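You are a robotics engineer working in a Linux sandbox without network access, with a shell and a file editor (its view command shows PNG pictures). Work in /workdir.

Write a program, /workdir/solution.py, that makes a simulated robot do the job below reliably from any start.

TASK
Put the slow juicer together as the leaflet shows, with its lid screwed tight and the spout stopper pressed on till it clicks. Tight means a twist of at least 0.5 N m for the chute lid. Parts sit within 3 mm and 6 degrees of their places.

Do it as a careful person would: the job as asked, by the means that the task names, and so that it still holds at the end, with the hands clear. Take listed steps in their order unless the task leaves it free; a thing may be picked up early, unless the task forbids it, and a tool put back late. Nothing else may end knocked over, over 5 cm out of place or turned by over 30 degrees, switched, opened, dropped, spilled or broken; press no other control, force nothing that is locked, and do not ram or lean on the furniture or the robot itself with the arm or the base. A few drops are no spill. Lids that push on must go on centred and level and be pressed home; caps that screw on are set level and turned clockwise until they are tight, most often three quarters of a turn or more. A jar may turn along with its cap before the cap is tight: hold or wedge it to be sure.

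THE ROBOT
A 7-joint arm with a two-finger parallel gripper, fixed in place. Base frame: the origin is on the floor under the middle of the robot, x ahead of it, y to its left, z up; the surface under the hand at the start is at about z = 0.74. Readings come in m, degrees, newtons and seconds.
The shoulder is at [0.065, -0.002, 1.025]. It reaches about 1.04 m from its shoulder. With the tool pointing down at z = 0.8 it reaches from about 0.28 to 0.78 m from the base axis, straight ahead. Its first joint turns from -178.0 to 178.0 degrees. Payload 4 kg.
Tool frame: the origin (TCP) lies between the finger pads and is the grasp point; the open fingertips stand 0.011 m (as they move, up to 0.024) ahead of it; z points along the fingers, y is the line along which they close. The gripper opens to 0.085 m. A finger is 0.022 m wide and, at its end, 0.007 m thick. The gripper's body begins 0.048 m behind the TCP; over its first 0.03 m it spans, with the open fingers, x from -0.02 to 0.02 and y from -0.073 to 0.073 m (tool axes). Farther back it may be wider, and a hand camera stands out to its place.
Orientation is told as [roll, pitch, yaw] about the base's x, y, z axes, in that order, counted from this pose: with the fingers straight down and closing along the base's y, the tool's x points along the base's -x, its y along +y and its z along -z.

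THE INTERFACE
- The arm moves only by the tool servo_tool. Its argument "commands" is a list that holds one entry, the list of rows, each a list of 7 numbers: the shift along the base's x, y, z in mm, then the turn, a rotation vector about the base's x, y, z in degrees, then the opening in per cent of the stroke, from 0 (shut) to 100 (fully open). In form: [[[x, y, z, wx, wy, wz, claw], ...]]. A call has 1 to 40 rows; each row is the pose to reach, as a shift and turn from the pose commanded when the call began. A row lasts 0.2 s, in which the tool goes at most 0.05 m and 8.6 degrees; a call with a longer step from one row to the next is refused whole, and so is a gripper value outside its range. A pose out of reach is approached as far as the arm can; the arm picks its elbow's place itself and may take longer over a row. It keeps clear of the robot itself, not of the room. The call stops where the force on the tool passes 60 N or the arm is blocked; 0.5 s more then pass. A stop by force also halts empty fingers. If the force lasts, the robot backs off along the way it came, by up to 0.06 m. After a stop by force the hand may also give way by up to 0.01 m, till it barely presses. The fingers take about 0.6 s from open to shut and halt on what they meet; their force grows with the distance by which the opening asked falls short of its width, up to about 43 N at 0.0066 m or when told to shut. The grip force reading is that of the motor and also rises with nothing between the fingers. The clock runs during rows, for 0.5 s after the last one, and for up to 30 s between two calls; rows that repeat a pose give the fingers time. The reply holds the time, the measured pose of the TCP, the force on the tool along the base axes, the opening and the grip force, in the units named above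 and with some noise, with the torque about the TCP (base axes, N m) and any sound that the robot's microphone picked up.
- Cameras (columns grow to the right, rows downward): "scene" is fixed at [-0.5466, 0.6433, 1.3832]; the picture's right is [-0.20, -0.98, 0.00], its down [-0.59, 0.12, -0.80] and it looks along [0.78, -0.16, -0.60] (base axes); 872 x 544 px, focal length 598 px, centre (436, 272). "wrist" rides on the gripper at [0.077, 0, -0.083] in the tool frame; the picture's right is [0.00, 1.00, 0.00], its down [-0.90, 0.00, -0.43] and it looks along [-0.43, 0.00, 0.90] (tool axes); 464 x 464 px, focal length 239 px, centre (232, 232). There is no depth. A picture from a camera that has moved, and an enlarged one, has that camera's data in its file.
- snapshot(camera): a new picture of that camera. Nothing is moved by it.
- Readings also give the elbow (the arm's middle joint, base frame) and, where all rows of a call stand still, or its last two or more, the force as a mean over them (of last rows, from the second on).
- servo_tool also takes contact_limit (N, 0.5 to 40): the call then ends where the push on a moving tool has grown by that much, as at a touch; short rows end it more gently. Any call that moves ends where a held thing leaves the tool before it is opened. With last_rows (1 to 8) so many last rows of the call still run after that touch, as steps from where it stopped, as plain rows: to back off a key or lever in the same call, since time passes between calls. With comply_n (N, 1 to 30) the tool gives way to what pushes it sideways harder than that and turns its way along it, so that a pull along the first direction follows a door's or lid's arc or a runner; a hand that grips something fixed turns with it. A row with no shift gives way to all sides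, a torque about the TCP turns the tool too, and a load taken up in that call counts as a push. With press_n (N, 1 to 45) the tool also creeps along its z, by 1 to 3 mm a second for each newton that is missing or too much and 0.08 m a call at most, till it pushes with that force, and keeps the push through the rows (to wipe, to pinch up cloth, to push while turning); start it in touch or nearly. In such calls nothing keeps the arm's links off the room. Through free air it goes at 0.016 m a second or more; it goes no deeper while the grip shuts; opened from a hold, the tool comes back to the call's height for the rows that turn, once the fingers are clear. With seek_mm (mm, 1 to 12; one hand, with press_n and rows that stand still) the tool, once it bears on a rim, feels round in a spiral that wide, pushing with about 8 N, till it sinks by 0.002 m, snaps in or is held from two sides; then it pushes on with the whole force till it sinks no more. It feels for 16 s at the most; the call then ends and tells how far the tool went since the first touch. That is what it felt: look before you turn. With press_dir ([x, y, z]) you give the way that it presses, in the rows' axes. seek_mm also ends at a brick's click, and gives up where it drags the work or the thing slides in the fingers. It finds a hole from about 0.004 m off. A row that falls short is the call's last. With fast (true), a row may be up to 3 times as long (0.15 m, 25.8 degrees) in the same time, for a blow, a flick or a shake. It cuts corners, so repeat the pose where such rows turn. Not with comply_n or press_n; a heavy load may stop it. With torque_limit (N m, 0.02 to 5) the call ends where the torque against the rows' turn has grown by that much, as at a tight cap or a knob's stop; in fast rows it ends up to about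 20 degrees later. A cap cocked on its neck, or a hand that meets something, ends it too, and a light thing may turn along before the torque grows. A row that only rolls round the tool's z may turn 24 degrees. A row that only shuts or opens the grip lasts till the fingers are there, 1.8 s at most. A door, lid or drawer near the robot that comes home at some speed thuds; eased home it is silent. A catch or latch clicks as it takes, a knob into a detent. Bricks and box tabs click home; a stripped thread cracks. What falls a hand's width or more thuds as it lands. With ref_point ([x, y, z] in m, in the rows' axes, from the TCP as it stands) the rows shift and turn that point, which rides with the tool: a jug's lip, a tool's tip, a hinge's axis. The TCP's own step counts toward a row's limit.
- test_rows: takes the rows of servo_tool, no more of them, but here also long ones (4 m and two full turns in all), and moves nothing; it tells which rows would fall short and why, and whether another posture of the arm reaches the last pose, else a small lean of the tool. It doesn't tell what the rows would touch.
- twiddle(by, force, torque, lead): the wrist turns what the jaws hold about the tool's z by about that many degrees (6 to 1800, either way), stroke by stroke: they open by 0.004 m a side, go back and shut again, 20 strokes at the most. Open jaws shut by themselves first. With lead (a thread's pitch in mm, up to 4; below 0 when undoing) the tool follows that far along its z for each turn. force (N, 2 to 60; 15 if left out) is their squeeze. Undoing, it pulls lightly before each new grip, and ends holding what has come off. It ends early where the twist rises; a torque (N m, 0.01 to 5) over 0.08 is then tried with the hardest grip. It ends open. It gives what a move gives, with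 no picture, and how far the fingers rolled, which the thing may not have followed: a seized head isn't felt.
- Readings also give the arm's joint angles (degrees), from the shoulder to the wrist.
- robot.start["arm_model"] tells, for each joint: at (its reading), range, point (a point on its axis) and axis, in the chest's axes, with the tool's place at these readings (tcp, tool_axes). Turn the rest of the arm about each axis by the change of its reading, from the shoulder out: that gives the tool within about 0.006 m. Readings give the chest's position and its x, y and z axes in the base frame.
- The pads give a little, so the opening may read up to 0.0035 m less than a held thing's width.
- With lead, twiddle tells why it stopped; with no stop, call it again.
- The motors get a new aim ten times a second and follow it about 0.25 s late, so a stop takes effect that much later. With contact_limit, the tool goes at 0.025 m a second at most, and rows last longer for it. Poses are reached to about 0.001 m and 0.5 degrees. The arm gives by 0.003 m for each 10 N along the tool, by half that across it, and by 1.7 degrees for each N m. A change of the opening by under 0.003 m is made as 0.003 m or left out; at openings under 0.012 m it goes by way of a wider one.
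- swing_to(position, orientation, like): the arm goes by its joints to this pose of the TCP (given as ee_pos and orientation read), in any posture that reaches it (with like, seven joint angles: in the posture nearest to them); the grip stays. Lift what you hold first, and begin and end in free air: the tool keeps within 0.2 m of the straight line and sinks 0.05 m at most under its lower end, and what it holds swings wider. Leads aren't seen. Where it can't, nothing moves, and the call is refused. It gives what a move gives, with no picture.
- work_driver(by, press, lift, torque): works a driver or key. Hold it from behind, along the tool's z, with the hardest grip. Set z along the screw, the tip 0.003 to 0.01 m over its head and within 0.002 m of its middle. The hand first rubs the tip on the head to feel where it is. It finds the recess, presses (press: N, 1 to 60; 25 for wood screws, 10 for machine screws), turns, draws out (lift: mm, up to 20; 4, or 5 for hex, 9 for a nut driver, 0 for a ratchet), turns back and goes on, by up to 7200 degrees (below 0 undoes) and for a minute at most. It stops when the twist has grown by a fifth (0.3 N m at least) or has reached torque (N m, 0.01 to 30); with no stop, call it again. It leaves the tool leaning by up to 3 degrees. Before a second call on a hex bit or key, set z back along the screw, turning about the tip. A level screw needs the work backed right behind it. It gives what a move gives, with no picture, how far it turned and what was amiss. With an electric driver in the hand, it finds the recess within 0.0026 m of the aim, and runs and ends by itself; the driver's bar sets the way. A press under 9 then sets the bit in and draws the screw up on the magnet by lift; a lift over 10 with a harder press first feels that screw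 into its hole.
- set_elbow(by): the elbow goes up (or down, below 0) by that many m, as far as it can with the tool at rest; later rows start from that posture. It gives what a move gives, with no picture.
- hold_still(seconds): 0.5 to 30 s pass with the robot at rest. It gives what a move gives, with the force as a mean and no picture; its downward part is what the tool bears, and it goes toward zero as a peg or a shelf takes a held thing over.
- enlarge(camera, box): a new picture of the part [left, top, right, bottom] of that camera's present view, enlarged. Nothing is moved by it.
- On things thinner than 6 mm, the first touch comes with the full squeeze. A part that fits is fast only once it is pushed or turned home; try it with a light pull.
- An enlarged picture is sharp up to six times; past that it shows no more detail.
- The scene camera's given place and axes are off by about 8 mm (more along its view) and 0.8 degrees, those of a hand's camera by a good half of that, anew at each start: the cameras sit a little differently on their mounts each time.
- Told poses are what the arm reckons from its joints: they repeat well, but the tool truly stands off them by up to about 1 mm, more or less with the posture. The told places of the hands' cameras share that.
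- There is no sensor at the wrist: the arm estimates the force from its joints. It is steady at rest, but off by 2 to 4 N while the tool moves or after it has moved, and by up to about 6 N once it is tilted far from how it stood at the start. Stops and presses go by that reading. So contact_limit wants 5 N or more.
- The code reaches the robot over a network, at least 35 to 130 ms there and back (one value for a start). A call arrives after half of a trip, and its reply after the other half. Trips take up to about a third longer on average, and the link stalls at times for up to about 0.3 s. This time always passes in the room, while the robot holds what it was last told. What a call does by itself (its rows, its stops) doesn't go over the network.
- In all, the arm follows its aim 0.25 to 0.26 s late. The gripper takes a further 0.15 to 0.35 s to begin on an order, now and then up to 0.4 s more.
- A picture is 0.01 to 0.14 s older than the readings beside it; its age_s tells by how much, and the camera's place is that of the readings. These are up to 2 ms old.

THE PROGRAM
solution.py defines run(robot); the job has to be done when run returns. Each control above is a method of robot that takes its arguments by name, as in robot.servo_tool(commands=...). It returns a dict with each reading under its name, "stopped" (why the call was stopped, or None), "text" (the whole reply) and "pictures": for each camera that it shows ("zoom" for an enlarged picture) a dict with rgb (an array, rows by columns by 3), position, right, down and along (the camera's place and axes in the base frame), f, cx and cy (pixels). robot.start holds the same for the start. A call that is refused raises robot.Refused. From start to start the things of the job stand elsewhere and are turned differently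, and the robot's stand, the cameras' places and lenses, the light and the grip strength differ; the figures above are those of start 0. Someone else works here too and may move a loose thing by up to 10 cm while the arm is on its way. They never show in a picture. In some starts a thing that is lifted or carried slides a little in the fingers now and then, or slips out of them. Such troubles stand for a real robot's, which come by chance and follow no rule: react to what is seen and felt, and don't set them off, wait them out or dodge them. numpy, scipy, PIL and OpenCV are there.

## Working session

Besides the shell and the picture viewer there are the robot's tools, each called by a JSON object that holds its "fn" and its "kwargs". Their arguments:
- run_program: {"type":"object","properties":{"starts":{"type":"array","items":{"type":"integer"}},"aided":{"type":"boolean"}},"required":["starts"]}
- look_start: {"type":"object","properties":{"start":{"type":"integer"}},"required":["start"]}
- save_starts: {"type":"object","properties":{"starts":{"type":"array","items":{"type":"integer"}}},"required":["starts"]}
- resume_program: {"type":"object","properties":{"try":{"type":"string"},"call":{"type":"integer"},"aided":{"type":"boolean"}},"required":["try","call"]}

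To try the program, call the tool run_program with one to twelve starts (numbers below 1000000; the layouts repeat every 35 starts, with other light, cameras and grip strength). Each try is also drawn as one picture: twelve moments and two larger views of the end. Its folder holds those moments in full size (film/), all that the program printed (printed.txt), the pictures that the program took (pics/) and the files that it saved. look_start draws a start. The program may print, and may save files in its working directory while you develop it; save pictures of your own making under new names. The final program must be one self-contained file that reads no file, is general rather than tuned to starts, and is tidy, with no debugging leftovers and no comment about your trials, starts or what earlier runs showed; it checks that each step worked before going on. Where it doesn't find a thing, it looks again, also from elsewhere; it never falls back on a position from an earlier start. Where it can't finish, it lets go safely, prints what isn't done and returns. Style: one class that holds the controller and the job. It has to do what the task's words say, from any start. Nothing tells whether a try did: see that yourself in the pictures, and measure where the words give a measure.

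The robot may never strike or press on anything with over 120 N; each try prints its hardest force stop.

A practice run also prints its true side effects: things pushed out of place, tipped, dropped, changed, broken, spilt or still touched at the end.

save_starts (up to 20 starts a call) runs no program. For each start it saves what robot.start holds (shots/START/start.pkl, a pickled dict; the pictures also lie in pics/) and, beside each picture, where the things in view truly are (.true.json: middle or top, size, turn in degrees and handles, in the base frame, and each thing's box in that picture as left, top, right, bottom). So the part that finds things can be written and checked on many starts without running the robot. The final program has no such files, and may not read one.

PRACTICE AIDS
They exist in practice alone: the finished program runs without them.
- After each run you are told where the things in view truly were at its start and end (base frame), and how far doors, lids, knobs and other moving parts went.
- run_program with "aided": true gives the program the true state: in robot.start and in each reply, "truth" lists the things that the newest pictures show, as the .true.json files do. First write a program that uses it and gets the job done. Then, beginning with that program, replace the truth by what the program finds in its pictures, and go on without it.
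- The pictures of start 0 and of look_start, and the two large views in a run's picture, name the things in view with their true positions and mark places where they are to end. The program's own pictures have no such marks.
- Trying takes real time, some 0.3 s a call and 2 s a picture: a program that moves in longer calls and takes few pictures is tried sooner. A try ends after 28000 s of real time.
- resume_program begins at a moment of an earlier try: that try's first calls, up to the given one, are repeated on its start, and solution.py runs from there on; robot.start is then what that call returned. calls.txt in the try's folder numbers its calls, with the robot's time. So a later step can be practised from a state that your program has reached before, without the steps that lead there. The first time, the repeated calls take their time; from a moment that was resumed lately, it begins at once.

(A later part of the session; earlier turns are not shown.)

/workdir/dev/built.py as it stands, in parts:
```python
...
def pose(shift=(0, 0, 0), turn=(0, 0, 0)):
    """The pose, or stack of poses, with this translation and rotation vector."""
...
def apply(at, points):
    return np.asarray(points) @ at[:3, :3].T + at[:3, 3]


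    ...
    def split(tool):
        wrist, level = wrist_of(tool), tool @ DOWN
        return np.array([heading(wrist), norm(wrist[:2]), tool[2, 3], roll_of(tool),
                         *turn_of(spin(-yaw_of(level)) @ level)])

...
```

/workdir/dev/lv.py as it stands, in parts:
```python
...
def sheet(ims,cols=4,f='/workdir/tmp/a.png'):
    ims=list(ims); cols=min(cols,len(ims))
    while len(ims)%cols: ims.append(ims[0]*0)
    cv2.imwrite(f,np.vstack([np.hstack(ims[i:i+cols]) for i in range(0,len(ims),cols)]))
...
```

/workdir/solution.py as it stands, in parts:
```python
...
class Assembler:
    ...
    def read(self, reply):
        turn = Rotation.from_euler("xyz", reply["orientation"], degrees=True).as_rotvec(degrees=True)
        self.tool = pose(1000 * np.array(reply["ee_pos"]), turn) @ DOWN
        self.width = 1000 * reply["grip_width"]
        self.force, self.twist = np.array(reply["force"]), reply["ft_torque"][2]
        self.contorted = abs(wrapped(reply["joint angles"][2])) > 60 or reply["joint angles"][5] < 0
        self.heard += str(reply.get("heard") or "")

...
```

View /workdir/runs/002_start0/pics/001_zoom.png

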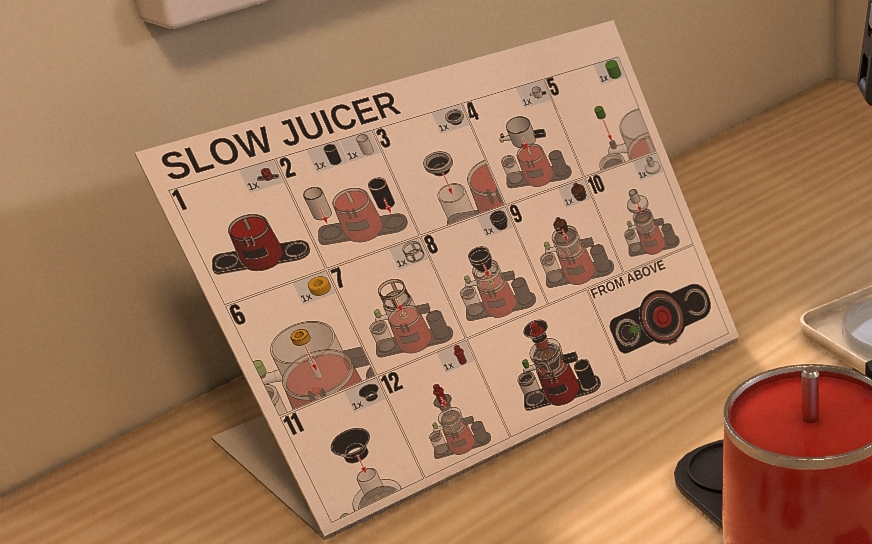

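{"fn": "run_program", "kwargs": {"starts": [25,26,27,28,29,30,31,32,33,34]}}

```text
start 25: the program ran to its end; ended at 610 s after 384 calls; force stops 0; side effects: none; picture: runs/046_start25/film.png
truly, at the start (base frame, m): juicer base middle [0.321, 0.491, 0.817], turned -139.0 degrees; juice cup middle [-0.031, 0.712, 0.786], turned -35.0 degrees; pulp cup middle [-0.088, 0.634, 0.786], turned -35.0 degrees; foam sieve middle [0.044, 0.535, 0.756], turned -35.0 degrees; juicer bowl middle [0.093, 0.752, 0.781], turned -35.0 degrees; shaft seal middle [-0.024, 0.582, 0.75], turned -35.0 degrees; wiper cage middle [0.555, 0.188, 0.773], turned -43.0 degrees; strainer basket middle [0.412, 0.239, 0.777], turned -43.0 degrees; pressing auger middle [0.417, 0.134, 0.774], turned -43.0 degrees; feed hopper middle [0.093, 0.618, 0.764], turned -35.0 degrees; fruit pusher middle [0.492, 0.09, 0.792], turned -43.0 degrees; spout stopper middle [0.003, 0.634, 0.753], turned -35.0 degrees; chute lid middle [0.512, 0.33, 0.784], turned -43.0 degrees; juicer tray middle [0.494, 0.224, 0.748], turned -43.0 degrees
truly, at the end (base frame, m): juicer base middle [0.321, 0.491, 0.817], turned -139.0 degrees; juice cup middle [0.404, 0.56, 0.792], turned -71.0 degrees; pulp cup middle [0.24, 0.419, 0.792], turned -74.0 degrees; foam sieve middle [0.404, 0.561, 0.831], turned -75.0 degrees; juicer bowl middle [0.318, 0.494, 0.893], turned -141.0 degrees; wiper cage middle [0.321, 0.489, 0.889], turned 16.0 degrees; strainer basket middle [0.321, 0.49, 0.893], turned -4.0 degrees; pressing auger middle [0.321, 0.49, 0.902], turned 1.0 degrees; feed hopper middle [0.322, 0.488, 1.006], turned -54.0 degrees; fruit pusher middle [0.322, 0.488, 0.994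], turned 9.0 degrees; spout stopper middle [0.39, 0.544, 0.898], turned -93.0 degrees; chute lid middle [0.321, 0.488, 0.96], turned -155.0 degrees
Trying again: the strainer basket slipped.
The juicer is put together.

start 26: the program ran to its end; ended at 549 s after 357 calls; force stops 0; side effects: none; picture: runs/046_start26/film.png
truly, at the start (base frame, m): juicer base middle [0.29, 0.44, 0.817], turned -119.0 degrees; juice cup middle [-0.02, 0.728, 0.786], turned -44.0 degrees; pulp cup middle [-0.09, 0.66, 0.786], turned -44.0 degrees; foam sieve middle [0.023, 0.542, 0.756], turned -44.0 degrees; juicer bowl middle [0.108, 0.747, 0.781], turned -44.0 degrees; shaft seal middle [-0.035, 0.599, 0.75], turned -44.0 degrees; wiper cage middle [0.588, 0.181, 0.773], turned -33.0 degrees; strainer basket middle [0.438, 0.207, 0.777], turned -33.0 degrees; pressing auger middle [0.46, 0.105, 0.774], turned -33.0 degrees; feed hopper middle [0.085, 0.615, 0.764], turned -44.0 degrees; fruit pusher middle [0.541, 0.074, 0.792], turned -33.0 degrees; spout stopper middle [0.0, 0.646, 0.753], turned -44.0 degrees; chute lid middle [0.521, 0.314, 0.784], turned -33.0 degrees
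truly, at the end (base frame, m): juicer base middle [0.29, 0.44, 0.817], turned -119.0 degrees; juice cup middle [0.344, 0.534, 0.792], turned -83.0 degrees; pulp cup middle [0.238, 0.345, 0.792], turned -84.0 degrees; foam sieve middle [0.344, 0.534, 0.831], turned -76.0 degrees; juicer bowl middle [0.285, 0.443, 0.893], turned -121.0 degrees; wiper cage middle [0.291, 0.439, 0.889], turned 26.0 degrees; strainer basket middle [0.292, 0.439, 0.893], turned 28.0 degrees; pressing auger middle [0.291, 0.439, 0.902], turned 7.0 degrees; feed hopper middle [0.29, 0.438, 1.006], turned -63.0 degrees; fruit pusher middle [0.29, 0.439, 0.994], turned 19.0 degrees; spout stopper middle [0.335, 0.514, 0.898], turned -93.0 degrees; chute lid middle [0.29, 0.439, 0.96], turned -142.0 degrees
The juicer is put together.

start 27: the program ran to its end; ended at 602 s after 371 calls; force stops 0; side effects: none; picture: runs/046_start27/film.png
truly, at the start (base frame, m): juicer base middle [0.329, 0.546, 0.817], turned -145.0 degrees; juice cup middle [0.024, 0.814, 0.786], turned -52.0 degrees; pulp cup middle [-0.053, 0.756, 0.786], turned -52.0 degrees; foam sieve middle [0.043, 0.623, 0.756], turned -52.0 degrees; juicer bowl middle [0.154, 0.815, 0.781], turned -52.0 degrees; shaft seal middle [-0.008, 0.688, 0.75], turned -52.0 degrees; wiper cage middle [0.579, 0.276, 0.773], turned -50.0 degrees; strainer basket middle [0.443, 0.344, 0.777], turned -50.0 degrees; pressing auger middle [0.436, 0.24, 0.774], turned -50.0 degrees; feed hopper middle [0.114, 0.687, 0.764], turned -52.0 degrees; fruit pusher middle [0.504, 0.187, 0.792], turned -50.0 degrees; spout stopper middle [0.033, 0.729, 0.753], turned -52.0 degrees; chute lid middle [0.554, 0.422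, 0.784], turned -50.0 degrees
truly, at the end (base frame, m): juicer base middle [0.329, 0.546, 0.817], turned -145.0 degrees; juice cup middle [0.418, 0.607, 0.792], turned -97.0 degrees; pulp cup middle [0.241, 0.484, 0.792], turned -87.0 degrees; foam sieve middle [0.418, 0.608, 0.831], turned -78.0 degrees; juicer bowl middle [0.326, 0.551, 0.893], turned -146.0 degrees; wiper cage middle [0.33, 0.543, 0.889], turned -8.0 degrees; strainer basket middle [0.33, 0.544, 0.893], turned -37.0 degrees; pressing auger middle [0.329, 0.545, 0.902], turned -24.0 degrees; feed hopper middle [0.328, 0.545, 1.006], turned -66.0 degrees; fruit pusher middle [0.328, 0.545, 0.994], turned 2.0 degrees; spout stopper middle [0.402, 0.593, 0.898], turned -119.0 degrees; chute lid middle [0.329, 0.545, 0.96], turned -173.0 degrees; juicer leaflet middle [0.566, 0.76, 0.873], turned -42.0 degrees
Trying again: the strainer basket has moved.
The juicer is put together.

start 28: the program ran to its end; ended at 587 s after 361 calls; force stops 0; side effects: none; picture: runs/046_start28/film.png
truly, at the start (base frame, m): juicer base middle [0.402, 0.471, 0.817], turned -161.0 degrees; juice cup middle [0.084, 0.733, 0.786], turned -46.0 degrees; pulp cup middle [0.013, 0.666, 0.786], turned -46.0 degrees; foam sieve middle [0.124, 0.545, 0.756], turned -46.0 degrees; juicer bowl middle [0.213, 0.749, 0.781], turned -46.0 degrees; shaft seal middle [0.066, 0.603, 0.75], turned -46.0 degrees; wiper cage middle [0.698, 0.184, 0.773], turned -42.0 degrees; strainer basket middle [0.554, 0.234, 0.777], turned -42.0 degrees; pressing auger middle [0.56, 0.129, 0.774], turned -42.0 degrees; feed hopper middle [0.187, 0.617, 0.764], turned -46.0 degrees; fruit pusher middle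 [0.635, 0.085, 0.792], turned -42.0 degrees; spout stopper middle [0.102, 0.65, 0.753], turned -46.0 degrees; chute lid middle [0.653, 0.325, 0.784], turned -42.0 degrees; juicer tray middle [0.636, 0.22, 0.748], turned -42.0 degrees
truly, at the end (base frame, m): juicer base middle [0.402, 0.471, 0.817], turned -161.0 degrees; juice cup middle [0.505, 0.504, 0.792], turned -97.0 degrees; pulp cup middle [0.299, 0.435, 0.792], turned -97.0 degrees; foam sieve middle [0.505, 0.504, 0.831], turned -79.0 degrees; juicer bowl middle [0.4, 0.476, 0.893], turned -163.0 degrees; wiper cage middle [0.402, 0.469, 0.889], turned -23.0 degrees; strainer basket middle [0.403, 0.47, 0.893], turned -13.0 degrees; pressing auger middle [0.402, 0.469, 0.902], turned 6.0 degrees; feed hopper middle [0.4, 0.469, 1.006], turned -67.0 degrees; fruit pusher middle [0.4, 0.469, 0.994], turned 1.0 degrees; spout stopper middle [0.485, 0.494, 0.898], turned -117.0 degrees; chute lid middle [0.401, 0.469, 0.96], turned -154.0 degrees
The juicer is put together.

start 29: the program ran to its end; ended at 595 s after 377 calls; force stops 0; side effects: none; picture: runs/046_start29/film.png
truly, at the start (base frame, m): juicer base middle [0.464, 0.434, 0.817], turned 49.0 degrees; juice cup middle [0.116, 0.713, 0.786], turned -40.0 degrees; pulp cup middle [0.053, 0.64, 0.786], turned -40.0 degrees; foam sieve middle [0.176, 0.531, 0.756], turned -40.0 degrees; juicer bowl middle [0.243, 0.743, 0.781], turned -40.0 degrees; shaft seal middle [0.113, 0.583, 0.75], turned -40.0 degrees; wiper cage middle [0.715, 0.204, 0.773], turned -48.0 degrees; strainer basket middle [0.577, 0.267, 0.777], turned -48.0 degrees; pressing auger middle [0.573, 0.163, 0.774], turned -48.0 degrees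; feed hopper middle [0.232, 0.609, 0.764], turned -40.0 degrees; fruit pusher middle [0.643, 0.112, 0.792], turned -48.0 degrees; spout stopper middle [0.143, 0.633, 0.753], turned -40.0 degrees; chute lid middle [0.685, 0.349, 0.784], turned -48.0 degrees; juicer tray middle [0.657, 0.246, 0.748], turned -48.0 degrees
truly, at the end (base frame, m): juicer base middle [0.464, 0.434, 0.817], turned 49.0 degrees; juice cup middle [0.391, 0.354, 0.792], turned -81.0 degrees; pulp cup middle [0.534, 0.516, 0.792], turned -81.0 degrees; foam sieve middle [0.391, 0.355, 0.831], turned -61.0 degrees; juicer bowl middle [0.468, 0.43, 0.893], turned 47.0 degrees; wiper cage middle [0.463, 0.436, 0.889], turned -48.0 degrees; strainer basket middle [0.462, 0.437, 0.893], turned -38.0 degrees; pressing auger middle [0.463, 0.435, 0.902], turned -19.0 degrees; feed hopper middle [0.464, 0.435, 1.006], turned -61.0 degrees; fruit pusher middle [0.464, 0.436, 0.994], turned -29.0 degrees; spout stopper middle [0.403, 0.371, 0.898], turned -98.0 degrees; chute lid middle [0.463, 0.435, 0.96], turned -174.0 degrees; juicer leaflet middle [0.624, 0.707, 0.873], turned -49.0 degrees
Trying again: the strainer basket has moved.
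The juicer is put together.

start 30: the program ran to its end; ended at 593 s after 368 calls; force stops 0; side effects: none; picture: runs/046_start30/film.png
truly, at the start (base frame, m): juicer base middle [0.521, 0.229, 0.817], turned -89.0 degrees; juice cup middle [0.435, 0.631, 0.786], turned -95.0 degrees; pulp cup middle [0.338, 0.64, 0.786], turned -95.0 degrees; foam sieve middle [0.319, 0.477, 0.756], turned -95.0 degrees; juicer bowl middle [0.531, 0.544, 0.781], turned -95.0 degrees; shaft seal middle [0.326, 0.559, 0.75], turned -95.0 degrees; wiper cage middle [0.501, -0.152, 0.773], turned -89.0 degrees; strainer basket middle [0.44, -0.012, 0.777], turned -89.0 degrees; pressing auger middle [0.368, -0.088, 0.774], turned -89.0 degrees; feed hopper middle [0.415, 0.477, 0.764], turned -95.0 degrees; fruit pusher middle [0.387, -0.173, 0.792], turned -89.0 degrees; spout stopper middle [0.384, 0.563, 0.753], turned -95.0 degrees; chute lid middle [0.575, -0.023, 0.784], turned -89.0 degrees; juicer tray middle [0.486, -0.082, 0.748], turned -89.0 degrees; juicer leaflet middle [0.797, 0.169, 0.873], turned -95.0 degrees
truly, at the end (base frame, m): juicer base middle [0.521, 0.229, 0.817], turned -89.0 degrees; juice cup middle [0.523, 0.336, 0.792], turned -94.0 degrees; pulp cup middle [0.526, 0.122, 0.792], turned -104.0 degrees; foam sieve middle [0.523, 0.337, 0.831], turned -75.0 degrees; juicer bowl middle [0.517, 0.229, 0.893], turned -91.0 degrees; wiper cage middle [0.524, 0.229, 0.889], turned -30.0 degrees; strainer basket middle [0.523, 0.228, 0.893], turned -39.0 degrees; pressing auger middle [0.523, 0.228, 0.902], turned -50.0 degrees; feed hopper middle [0.524, 0.227, 1.006], turned -124.0 degrees; fruit pusher middle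 [0.525, 0.227, 0.994], turned -48.0 degrees; spout stopper middle [0.526, 0.316, 0.898], turned -89.0 degrees; chute lid middle [0.524, 0.228, 0.96], turned 154.0 degrees; juicer leaflet middle [0.797, 0.169, 0.873], turned -95.0 degrees
Trying again: the pulp cup has moved.
The juicer is put together.

start 31: the program ran to its end; ended at 567 s after 357 calls; force stops 0; side effects: none; picture: runs/046_start31/film.png
truly, at the start (base frame, m): juicer base middle [0.366, 0.548, 0.817], turned 14.0 degrees; juice cup middle [0.05, 0.788, 0.786], turned -45.0 degrees; pulp cup middle [-0.02, 0.721, 0.786], turned -45.0 degrees; foam sieve middle [0.092, 0.601, 0.756], turned -45.0 degrees; juicer bowl middle [0.179, 0.806, 0.781], turned -45.0 degrees; shaft seal middle [0.034, 0.659, 0.75], turned -45.0 degrees; wiper cage middle [0.645, 0.272, 0.773], turned -54.0 degrees; strainer basket middle [0.514, 0.35, 0.777], turned -54.0 degrees; pressing auger middle [0.5, 0.246, 0.774], turned -54.0 degrees; feed hopper middle [0.155, 0.674, 0.764], turned -45.0 degrees; fruit pusher middle [0.564, 0.188, 0.792], turned -54.0 degrees; spout stopper middle [0.07, 0.706, 0.753], turned -45.0 degrees; chute lid middle [0.63, 0.42, 0.784], turned -54.0 degrees; juicer tray middle [0.592, 0.32, 0.748], turned -54.0 degrees
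truly, at the end (base frame, m): juicer base middle [0.366, 0.548, 0.817], turned 14.0 degrees; juice cup middle [0.261, 0.524, 0.792], turned -82.0 degrees; pulp cup middle [0.471, 0.577, 0.792], turned -101.0 degrees; foam sieve middle [0.262, 0.525, 0.831], turned -83.0 degrees; juicer bowl middle [0.367, 0.544, 0.893], turned 12.0 degrees; wiper cage middle [0.367, 0.552, 0.889], turned -30.0 degrees; strainer basket middle [0.366, 0.551, 0.893], turned -39.0 degrees; pressing auger middle [0.365, 0.55, 0.902], turned -19.0 degrees; feed hopper middle [0.366, 0.551, 1.006], turned -71.0 degrees; fruit pusher middle [0.366, 0.551, 0.994], turned -10.0 degrees; spout stopper middle [0.281, 0.532, 0.898], turned -133.0 degrees; chute lid middle [0.367, 0.551, 0.96], turned -173.0 degrees
The juicer is put together.

start 32: the program ran to its end; ended at 592 s after 361 calls; force stops 0; side effects: none; picture: runs/046_start32/film.png
truly, at the start (base frame, m): juicer base middle [0.493, 0.043, 0.817], turned -155.0 degrees; juice cup middle [0.422, 0.463, 0.786], turned -83.0 degrees; pulp cup middle [0.325, 0.453, 0.786], turned -83.0 degrees; foam sieve middle [0.339, 0.29, 0.756], turned -83.0 degrees; juicer bowl middle [0.534, 0.397, 0.781], turned -83.0 degrees; shaft seal middle [0.329, 0.371, 0.75], turned -83.0 degrees; wiper cage middle [0.457, -0.313, 0.773], turned -91.0 degrees; strainer basket middle [0.399, -0.172, 0.777], turned -91.0 degrees; pressing auger middle [0.325, -0.246, 0.774], turned -91.0 degrees; feed hopper middle [0.433, 0.308, 0.764], turned -83.0 degrees; fruit pusher middle [0.342, -0.332, 0.792], turned -91.0 degrees; spout stopper middle [0.386, 0.386, 0.753], turned -83.0 degrees; chute lid middle [0.534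, -0.186, 0.784], turned -91.0 degrees; juicer tray middle [0.443, -0.243, 0.748], turned -91.0 degrees
truly, at the end (base frame, m): juicer base middle [0.493, 0.043, 0.817], turned -155.0 degrees; juice cup middle [0.592, 0.086, 0.792], turned -129.0 degrees; pulp cup middle [0.397, -0.004, 0.792], turned -149.0 degrees; foam sieve middle [0.592, 0.086, 0.831], turned -120.0 degrees; juicer bowl middle [0.492, 0.046, 0.893], turned -157.0 degrees; wiper cage middle [0.495, 0.041, 0.889], turned -68.0 degrees; strainer basket middle [0.496, 0.041, 0.893], turned -109.0 degrees; pressing auger middle [0.494, 0.04, 0.902], turned -46.0 degrees; feed hopper middle [0.494, 0.039, 1.006], turned -118.0 degrees; fruit pusher middle [0.494, 0.039, 0.994], turned -27.0 degrees; spout stopper middle [0.574, 0.074, 0.898], turned -137.0 degrees; chute lid middle [0.494, 0.04, 0.96], turned 150.0 degrees; juicer leaflet middle [0.828, 0.086, 0.873], turned -86.0 degrees
The juicer is put together.

start 33: the program ran to its end; ended at 602 s after 369 calls; force stops 0; side effects: none; picture: runs/046_start33/film.png
truly, at the start (base frame, m): juicer base middle [0.29, 0.537, 0.817], turned -168.0 degrees; juice cup middle [-0.005, 0.79, 0.786], turned -49.0 degrees; pulp cup middle [-0.079, 0.727, 0.786], turned -49.0 degrees; foam sieve middle [0.025, 0.6, 0.756], turned -49.0 degrees; juicer bowl middle [0.125, 0.799, 0.781], turned -49.0 degrees; shaft seal middle [-0.03, 0.662, 0.75], turned -49.0 degrees; wiper cage middle [0.553, 0.241, 0.773], turned -46.0 degrees; strainer basket middle [0.413, 0.3, 0.777], turned -46.0 degrees; pressing auger middle [0.412, 0.195, 0.774], turned -46.0 degrees; feed hopper middle [0.092, 0.669, 0.764], turned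 -49.0 degrees; fruit pusher middle [0.484, 0.147, 0.792], turned -46.0 degrees; spout stopper middle [0.009, 0.706, 0.753], turned -49.0 degrees; chute lid middle [0.519, 0.385, 0.784], turned -46.0 degrees; juicer tray middle [0.494, 0.281, 0.748], turned -46.0 degrees
truly, at the end (base frame, m): juicer base middle [0.29, 0.537, 0.817], turned -168.0 degrees; juice cup middle [0.396, 0.557, 0.792], turned -117.0 degrees; pulp cup middle [0.185, 0.512, 0.792], turned -104.0 degrees; foam sieve middle [0.397, 0.556, 0.831], turned -85.0 degrees; juicer bowl middle [0.289, 0.542, 0.893], turned -170.0 degrees; wiper cage middle [0.291, 0.536, 0.889], turned 52.0 degrees; strainer basket middle [0.292, 0.535, 0.893], turned 23.0 degrees; pressing auger middle [0.29, 0.535, 0.902], turned -16.0 degrees; feed hopper middle [0.289, 0.535, 1.006], turned -66.0 degrees; fruit pusher middle [0.289, 0.536, 0.994], turned 6.0 degrees; spout stopper middle [0.376, 0.55, 0.898], turned -124.0 degrees; chute lid middle [0.289, 0.535, 0.96], turned -161.0 degrees
Trying again: the pulp cup has moved.
The juicer is put together.

start 34: the program ran to its end; ended at 564 s after 359 calls; force stops 0; side effects: none; picture: runs/046_start34/film.png
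truly, at the start (base frame, m): juicer base middle [0.68, 0.171, 0.817], turned -105.0 degrees; juice cup middle [0.587, 0.584, 0.786], turned -90.0 degrees; pulp cup middle [0.49, 0.587, 0.786], turned -90.0 degrees; foam sieve middle [0.482, 0.423, 0.756], turned -90.0 degrees; juicer bowl middle [0.689, 0.505, 0.781], turned -90.0 degrees; shaft seal middle [0.483, 0.505, 0.75], turned -90.0 degrees; wiper cage middle [0.617, -0.221, 0.773], turned -94.0 degrees; strainer basket middle [0.565, -0.078, 0.777], turned -94.0 degrees; pressing auger middle [0.488, -0.148, 0.774], turned -94.0 degrees; feed hopper middle [0.579, 0.429, 0.764], turned -90.0 degrees; fruit pusher middle [0.501, -0.234, 0.792], turned -94.0 degrees; spout stopper middle [0.541, 0.513, 0.753], turned -90.0 degrees; chute lid middle [0.699, -0.098, 0.784], turned -94.0 degrees; juicer tray middle [0.606, -0.15, 0.748], turned -94.0 degrees
truly, at the end (base frame, m): juicer base middle [0.68, 0.171, 0.817], turned -105.0 degrees; juice cup middle [0.709, 0.276, 0.792], turned -84.0 degrees; pulp cup middle [0.655, 0.067, 0.792], turned -91.0 degrees; foam sieve middle [0.709, 0.277, 0.831], turned -94.0 degrees; juicer bowl middle [0.676, 0.172, 0.893], turned -106.0 degrees; wiper cage middle [0.682, 0.168, 0.889], turned -86.0 degrees; strainer basket middle [0.682, 0.169, 0.893], turned -90.0 degrees; pressing auger middle [0.682, 0.171, 0.902], turned -59.0 degrees; feed hopper middle [0.682, 0.17, 1.006], turned -115.0 degrees; fruit pusher middle [0.682, 0.17, 0.994], turned -47.0 degrees; spout stopper middle [0.707, 0.254, 0.898], turned -106.0 degrees; chute lid middle [0.682, 0.169, 0.96], turned 137.0 degrees; juicer leaflet middle [0.948, 0.211, 0.873], turned -85.0 degrees
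The juicer is put together.
```

```bash
cd /workdir && cat > dev/t4.py <<'EOF'
from lv import *
# base(x,y,yaw) juice pulp sieve bowl(x,y,yaw) cage basket auger hopper pusher stopper lid
D={25:"321 491 -139 404 560 240 419 404 561 318 494 -141 321 489 321 490 321 490 322 488 322 488 390 544 321 488",
26:"290 440 -119 344 534 238 345 344 534 285 443 -121 291 439 292 439 291 439 290 438 290 439 335 514 290 439",
27:"329 546 -145 418 607 241 484 418 608 326 551 -146 330 543 330 544 329 545 328 545 328 545 402 593 329 545",
28:"402 471 -161 505 504 299 435 505 504 400 476 -163 402 469 403 470 402 469 400 469 400 469 485 494 401 469",
29:"464 434 49 391 354 534 516 391 355 468 430 47 463 436 462 437 463 435 464 435 464 436 403 371 463 435",
30:"521 229 -89 523 336 526 122 523 337 517 229 -91 524 229 523 228 523 228 524 227 525 227 526 316 524 228",
31:"366 548 14 261 524 471 577 262 525 367 544 12 367 552 366 551 365 550 366 551 366 551 281 532 367 551",
32:"493 43 -155 592 86 397 -4 592 86 492 46 -157 495 41 496 41 494 40 494 39 494 39 574 74 494 40",
33:"290 537 -168 396 557 185 512 397 556 289 542 -170 291 536 292 535 290 535 289 535 289 536 376 550 289 535",
34:"680 171 -105 709 276 655 67 709 277 676 172 -106 682 168 682 169 682 171 682 170 682 170 707 254 682 169"}
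for k,s in D.items():
    v=np.array(s.split(),float); B=pose((*v[:2],0),(0,0,v[2]))@pose((0,2,0)); W=pose((*v[9:11],0),(0,0,v[11]))@pose((0,6.7,0))
    at=lambda M,x=0:apply(M,(x,0,0))[:2]; p=lambda i:v[i:i+2]
    e=dict(juice=p(3)-at(B,-108),pulp=p(5)-at(B,108),sieve=p(7)-p(3),bowl=at(W)-at(B),cage=p(12)-at(W),cage_b=p(12)-at(B),basket=p(14)-at(B),auger=p(16)-at(B),hopper=p(18)-p(24),pusher=p(20)-p(24),stopper=p(22)-at(W,-88),lid=p(24)-at(W))
    print(k,*[f'{n} {norm(x):.1f}' for n,x in e.items()],'yaw',v[11]-v[2])
ims=[]
for k in D:
    im=cv2.imread(f'/workdir/runs/046_start{k}/'+'film/'+sorted(__import__('os').listdir(f'/workdir/runs/046_start{k}/film'))[-1]); im=cv2.resize(im,(436,272),interpolation=cv2.INTER_AREA); cv2.putText(im,str(k),(4,20),0,.7,(0,255,255),2); ims.append(im)
sheet(ims,4)
EOF
dev/py dev/t4.py; ls runs/046_start25/film; awk '{print $1,$2,$4}' runs/046_start25/calls.txt | grep -n -B6 -A6 hold_still | cut -d: -f2- | tr '\n' ';'; ls runs/046_start25/pics/*.png | wc -l;  ls runs/046_start25/pics/*.png | xargs -n1 basename | tr '\n' ' ' | sed 's/.png//g'
```

```text
25 juice 0.4 pulp 0.9 sieve 1.0 bowl 0.7 cage 1.2 cage_b 1.4 basket 1.4 auger 1.4 hopper 1.0 pusher 1.0 stopper 0.6 lid 1.5 yaw -2.0
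26 juice 0.5 pulp 1.5 sieve 0.0 bowl 1.1 cage 0.6 cage_b 0.7 basket 0.3 auger 0.7 hopper 1.0 pusher 0.0 stopper 1.4 lid 0.9 yaw -2.0
27 juice 0.9 pulp 1.7 sieve 1.0 bowl 1.2 cage 2.5 cage_b 1.4 basket 0.4 auger 1.3 hopper 1.0 pusher 1.0 stopper 1.8 lid 0.9 yaw -1.0
28 juice 0.4 pulp 1.9 sieve 0.0 bowl 0.8 cage 0.6 cage_b 0.7 basket 1.0 auger 0.7 hopper 1.0 pusher 1.0 stopper 1.7 lid 1.1 yaw -2.0
29 juice 0.7 pulp 1.1 sieve 1.0 bowl 1.0 cage 1.4 cage_b 0.9 basket 1.8 auger 0.6 hopper 1.0 pusher 1.4 stopper 0.8 lid 0.4 yaw -2.0
30 juice 2.1 pulp 1.5 sieve 1.0 bowl 0.7 cage 0.3 cage_b 1.0 basket 1.0 auger 1.0 hopper 1.0 pusher 1.4 stopper 1.2 lid 0.9 yaw -2.0
31 juice 0.3 pulp 1.2 sieve 1.4 bowl 0.6 cage 2.0 cage_b 2.5 basket 1.2 auger 0.5 hopper 1.0 pusher 1.0 stopper 1.5 lid 1.5 yaw -2.0
32 juice 0.9 pulp 1.1 sieve 0.0 bowl 1.6 cage 1.2 cage_b 1.2 basket 2.2 auger 1.2 hopper 1.0 pusher 1.0 stopper 1.6 lid 0.6 yaw -2.0
33 juice 0.5 pulp 0.6 sieve 1.4 bowl 0.4 cage 1.0 cage_b 1.1 basket 1.6 auger 0.4 hopper 0.0 pusher 1.0 stopper 1.1 lid 1.2 yaw -2.0
34 juice 1.5 pulp 1.3 sieve 1.0 bowl 0.6 cage 2.2 cage_b 2.5 basket 1.5 auger 0.5 hopper 1.0 pusher 1.0 stopper 0.8 lid 1.2 yaw -1.0
00_0s.png
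01_31s.png
02_63s.png
03_88s.png
04_118s.png
05_157s.png
06_206s.png
07_260s.png
08_323s.png
09_407s.png
10_509s.png
11_610s.png
237-237 358.3 servo_tool;238-238 358.3 enlarge;239-239 358.7 snapshot;240-240 360.8 servo_tool;241-241 361.6 servo_tool;242-242 363.6 servo_tool;243 366.1 hold_still;244-244 367.4 servo_tool;245-245 368.2 servo_tool;246-246 372.2 servo_tool;247-247 372.2 enlarge;248-248 377.0 servo_tool;249-249 377.1 enlarge;170
000_scene 000_wrist 004_wrist 007_wrist 008_zoom 010_wrist 011_zoom 014_wrist 015_zoom 017_wrist 018_zoom 021_wrist 022_zoom 023_zoom 024_zoom 025_zoom 026_zoom 027_zoom 028_zoom 029_zoom 030_zoom 033_wrist 034_zoom 035_zoom 036_zoom 037_zoom 038_zoom 039_zoom 040_zoom 043_zoom 044_wrist 046_zoom 047_wrist 050_zoom 051_wrist 056_zoom 058_zoom 060_zoom 068_zoom 071_zoom 074_zoom 075_wrist 077_zoom 078_wrist 081_zoom 082_wrist 087_zoom 089_zoom 096_zoom 099_zoom 101_zoom 102_wrist 105_zoom 106_wrist 108_zoom 109_wrist 114_zoom 116_zoom 123_zoom 125_zoom 128_zoom 129_wrist 131_zoom 132_wrist 134_zoom 135_wrist 140_zoom 142_zoom 149_zoom 151_zoom 154_zoom 155_wrist 157_zoom 158_wrist 160_zoom 161_wrist 166_zoom 168_zoom 174_zoom 177_zoom 197_zoom 199_zoom 201_zoom 202_wrist 205_zoom 206_wrist 208_zoom 209_wrist 213_zoom 215_zoom 222_zoom 224_zoom 231_zoom 233_zoom 236_zoom 238_zoom 240_zoom 241_wrist 243_zoom 244_wrist 247_zoom 248_wrist 252_zoom 254_zoom 261_zoom 263_zoom 265_zoom 266_wrist 268_zoom 269_wrist 271_zoom 272_wrist 281_zoom 283_zoom 286_zoom 288_zoom 290_zoom 291_wrist 294_zoom 295_wrist 297_zoom 298_wrist 302_zoom 304_zoom 311_zoom 313_zoom 315_zoom 316_wrist 318_zoom 319_wrist 321_zoom 322_wrist 327_zoom 329_zoom 335_zoom 337_zoom 339_zoom 341_zoom 344_zoom 345_wrist 347_zoom 348_wrist 350_zoom 351_wrist 355_zoom 357_zoom 363_zoom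 366_zoom 376_zoom 379_zoom 381_zoom 382_wrist 384_zoom 385_wrist 387_zoom 388_wrist 392_zoom 394_zoom 401_zoom 403_zoom 405_zoom 406_wrist 408_zoom 409_wrist 411_zoom 412_wrist 416_zoom 418_zoom 425_zoom 427_zoom 
```

View /workdir/tmp/a.png

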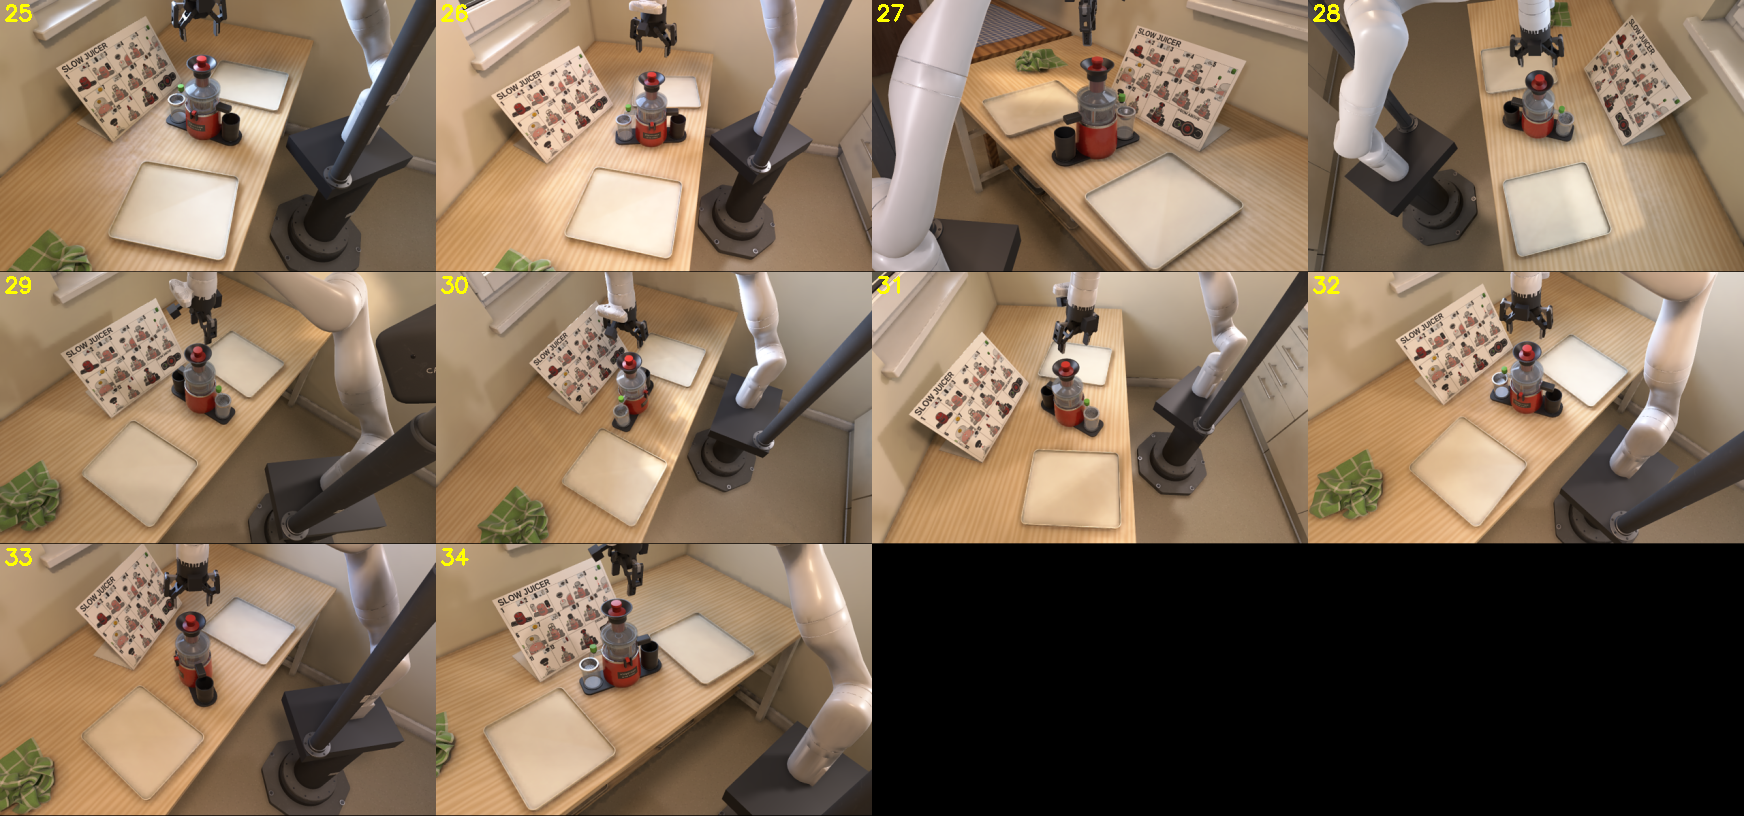

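```bash
cd /workdir && cat > dev/t5.py <<'EOF'
from lv import *
import json
ims=[]
for k in range(20,35):
    d=glob.glob(f'/workdir/runs/04[56]_start{k}')[0]; best=None
    fs=sorted(glob.glob(d+'/pics/*_zoom.png'))
    for f in fs:
        n=int(f.split('/')[-1][:3])
        if 225<n<300:
            im=cv2.imread(f); h=cv2.cvtColor(im,cv2.COLOR_BGR2HSV)[150:330,150:314]
            y=((h[...,0]>19)&(h[...,0]<32)&(h[...,1]>165)&(h[...,2]>120)).sum(); r=(((h[...,0]<8)|(h[...,0]>170))&(h[...,1]>60)).sum()
            if y>1200 and r>1500: best=(f,im)
    im=cv2.resize(best[1],(260,260),interpolation=cv2.INTER_AREA) if best else np.zeros((260,260,3),np.uint8); cv2.putText(im,f"{k} {best and best[0][-12:-9]}",(4,20),0,.6,(0,255,255),2); ims.append(im)
for n in('271_zoom','281_zoom','283_zoom'):
    im=cv2.resize(cv2.imread(f'/workdir/runs/046_start25/pics/{n}.png'),(260,260),interpolation=cv2.INTER_AREA); cv2.putText(im,'25 '+n,(4,20),0,.6,(0,255,255),2); ims.append(im)
sheet(ims,6)
EOF
dev/py dev/t5.py; cmp solution.py runs/046_start34/solution.py && echo same; grep -n "#" solution.py | cut -c1-130; python3 - <<'EOF'
import re,ast
s=open('/workdir/solution.py').read(); t=ast.parse(s)
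names={n.name for n in ast.walk(t) if isinstance(n,ast.FunctionDef)}|{n.id for n in ast.walk(t) if isinstance(n,ast.Name)}|{a.asname or a.name for n in ast.walk(t) if isinstance(n,(ast.Import,ast.ImportFrom)) for a in n.names}
print('used once:',[n for n in names if len(re.findall(r'\b'+n+r'\b',s))<2])
EOF
```

```text
same
28:# ---------------------------------------------------------------- geometry
103:# ---------------------------------------------------------------- the parts
105:# A colour: its hue, how far the hue may differ, and the saturations and relative brightnesses
106:# at which it does not fit and at which it fits fully.
256:# ---------------------------------------------------------------- the arm and its hand
369:# ---------------------------------------------------------------- what a model looks like
446:# ---------------------------------------------------------------- what a picture shows
708:# ---------------------------------------------------------------- the job
710:# How far a fit may stray from its guess, along and about x, y and z.
712:TOUCH = 8                         # N
713:TIGHT, FIRMLY_TIGHT = 0.55, 0.68  # N m
714:SLANT = np.array([0.38, 0.30])    # of the push on the stopper, along the bowl's x and y
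729:        self.at = {}            # by name, the pose in which a part was last seen
730:        self.done = []          # the names of the parts that are fitted
731:        self.parking = []       # places on the trays, each with the radius that it has room for
732:        self.tried = []         # tool poses at which a grip came to nothing
733:        self.retreat = None     # the pose from which the hand last felt its way toward a part
735:        self.load = None        # the part in the hand: its grip, its pose in the tool frame, its origin
740:    # ---- moving
840:    # ---- looking
1044:    # ---- planning
1124:    # ---- handling
1281:    # ---- the steps
used once: ['enumerate', '__init__']
```

View /workdir/tmp/a.png

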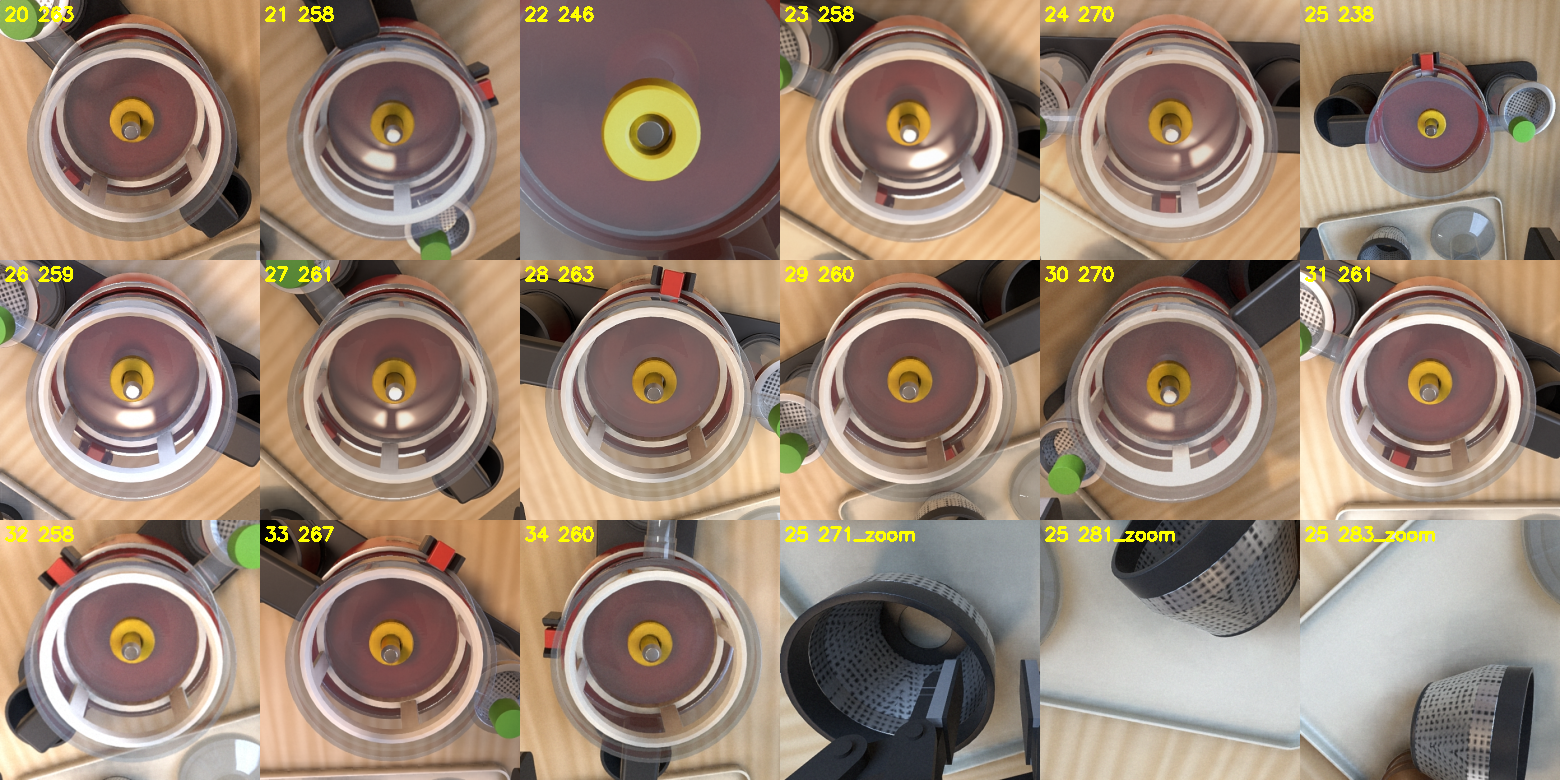

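```bash
cd /workdir && cat > dev/t6.py <<'EOF'
from lv import *
D={20:"392 429 -21 292 470 494 392 292 469 390 425 -23 395 431 394 431 393 430 394 430 394 431 313 464 394 430",
21:"476 188 -18 373 223 579 158 372 223 474 184 -20 479 189 478 189 476 190 477 189 478 190 395 219 478 190",
22:"387 424 -45 312 501 465 349 312 501 384 421 -47 390 425 389 426 389 425 389 424 389 425 329 488 390 424",
23:"364 425 -124 429 514 305 336 430 514 361 428 -126 366 424 366 426 367 424 366 423 366 423 418 494 366 423",
24:"424 476 -105 454 580 399 372 454 580 421 477 -106 428 474 427 475 427 475 427 474 427 474 451 559 427 474"}
for k,s in D.items():
    v=np.array(s.split(),float); B=pose((*v[:2],0),(0,0,v[2]))@pose((0,2,0)); W=pose((*v[9:11],0),(0,0,v[11]))@pose((0,6.7,0))
    at=lambda M,x=0:apply(M,(x,0,0))[:2]; p=lambda i:v[i:i+2]
    e=dict(juice=p(3)-at(B,-108),pulp=p(5)-at(B,108),sieve=p(7)-p(3),bowl=at(W)-at(B),cage=p(12)-at(W),cage_b=p(12)-at(B),basket=p(14)-at(B),auger=p(16)-at(B),hopper=p(18)-p(24),pusher=p(20)-p(24),stopper=p(22)-at(W,-88),lid=p(24)-at(W))
    print(k,*[f'{n} {norm(x):.1f}' for n,x in e.items()],'yaw',v[11]-v[2])
ims=[]
for f in sorted(glob.glob('/workdir/runs/045_start22/pics/*_zoom.png')):
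    if 244<=int(f[-12:-9])<=256:
        im=cv2.resize(cv2.imread(f),(327,272),interpolation=cv2.INTER_AREA); cv2.putText(im,'22 '+f[-12:-9],(4,20),0,.6,(0,255,255),2); ims.append(im)
ims=(ims+[ims[0]*0]*5)[:5]
for k in D:
    im=cv2.resize(cv2.imread(sorted(glob.glob(f'/workdir/runs/045_start{k}/film/*'))[-1])[:,109:763],(327,272),interpolation=cv2.INTER_AREA); cv2.putText(im,str(k),(4,20),0,.7,(0,255,255),2); ims.append(im)
sheet(ims,5)
EOF
dev/py dev/t6.py
```

```text
20 juice 0.4 pulp 0.5 sieve 1.0 bowl 0.3 cage 2.4 cage_b 2.3 basket 1.3 auger 0.9 hopper 0.0 pusher 1.0 stopper 2.1 lid 1.8 yaw -2.0
21 juice 0.9 pulp 1.5 sieve 1.0 bowl 0.5 cage 3.0 cage_b 2.5 basket 1.7 auger 0.6 hopper 1.4 pusher 0.0 stopper 2.0 lid 1.7 yaw -2.0
22 juice 0.8 pulp 0.2 sieve 0.0 bowl 0.5 cage 1.2 cage_b 1.6 basket 0.8 auger 0.7 hopper 1.0 pusher 1.4 stopper 1.9 lid 1.9 yaw -2.0
23 juice 3.0 pulp 1.7 sieve 1.0 bowl 0.8 cage 0.4 cage_b 0.4 basket 2.1 auger 1.3 hopper 0.0 pusher 0.0 stopper 1.3 lid 1.1 yaw -2.0
24 juice 0.2 pulp 1.3 sieve 0.0 bowl 1.5 cage 1.3 cage_b 2.5 basket 1.2 auger 1.2 hopper 0.0 pusher 0.0 stopper 1.0 lid 1.2 yaw -1.0
```

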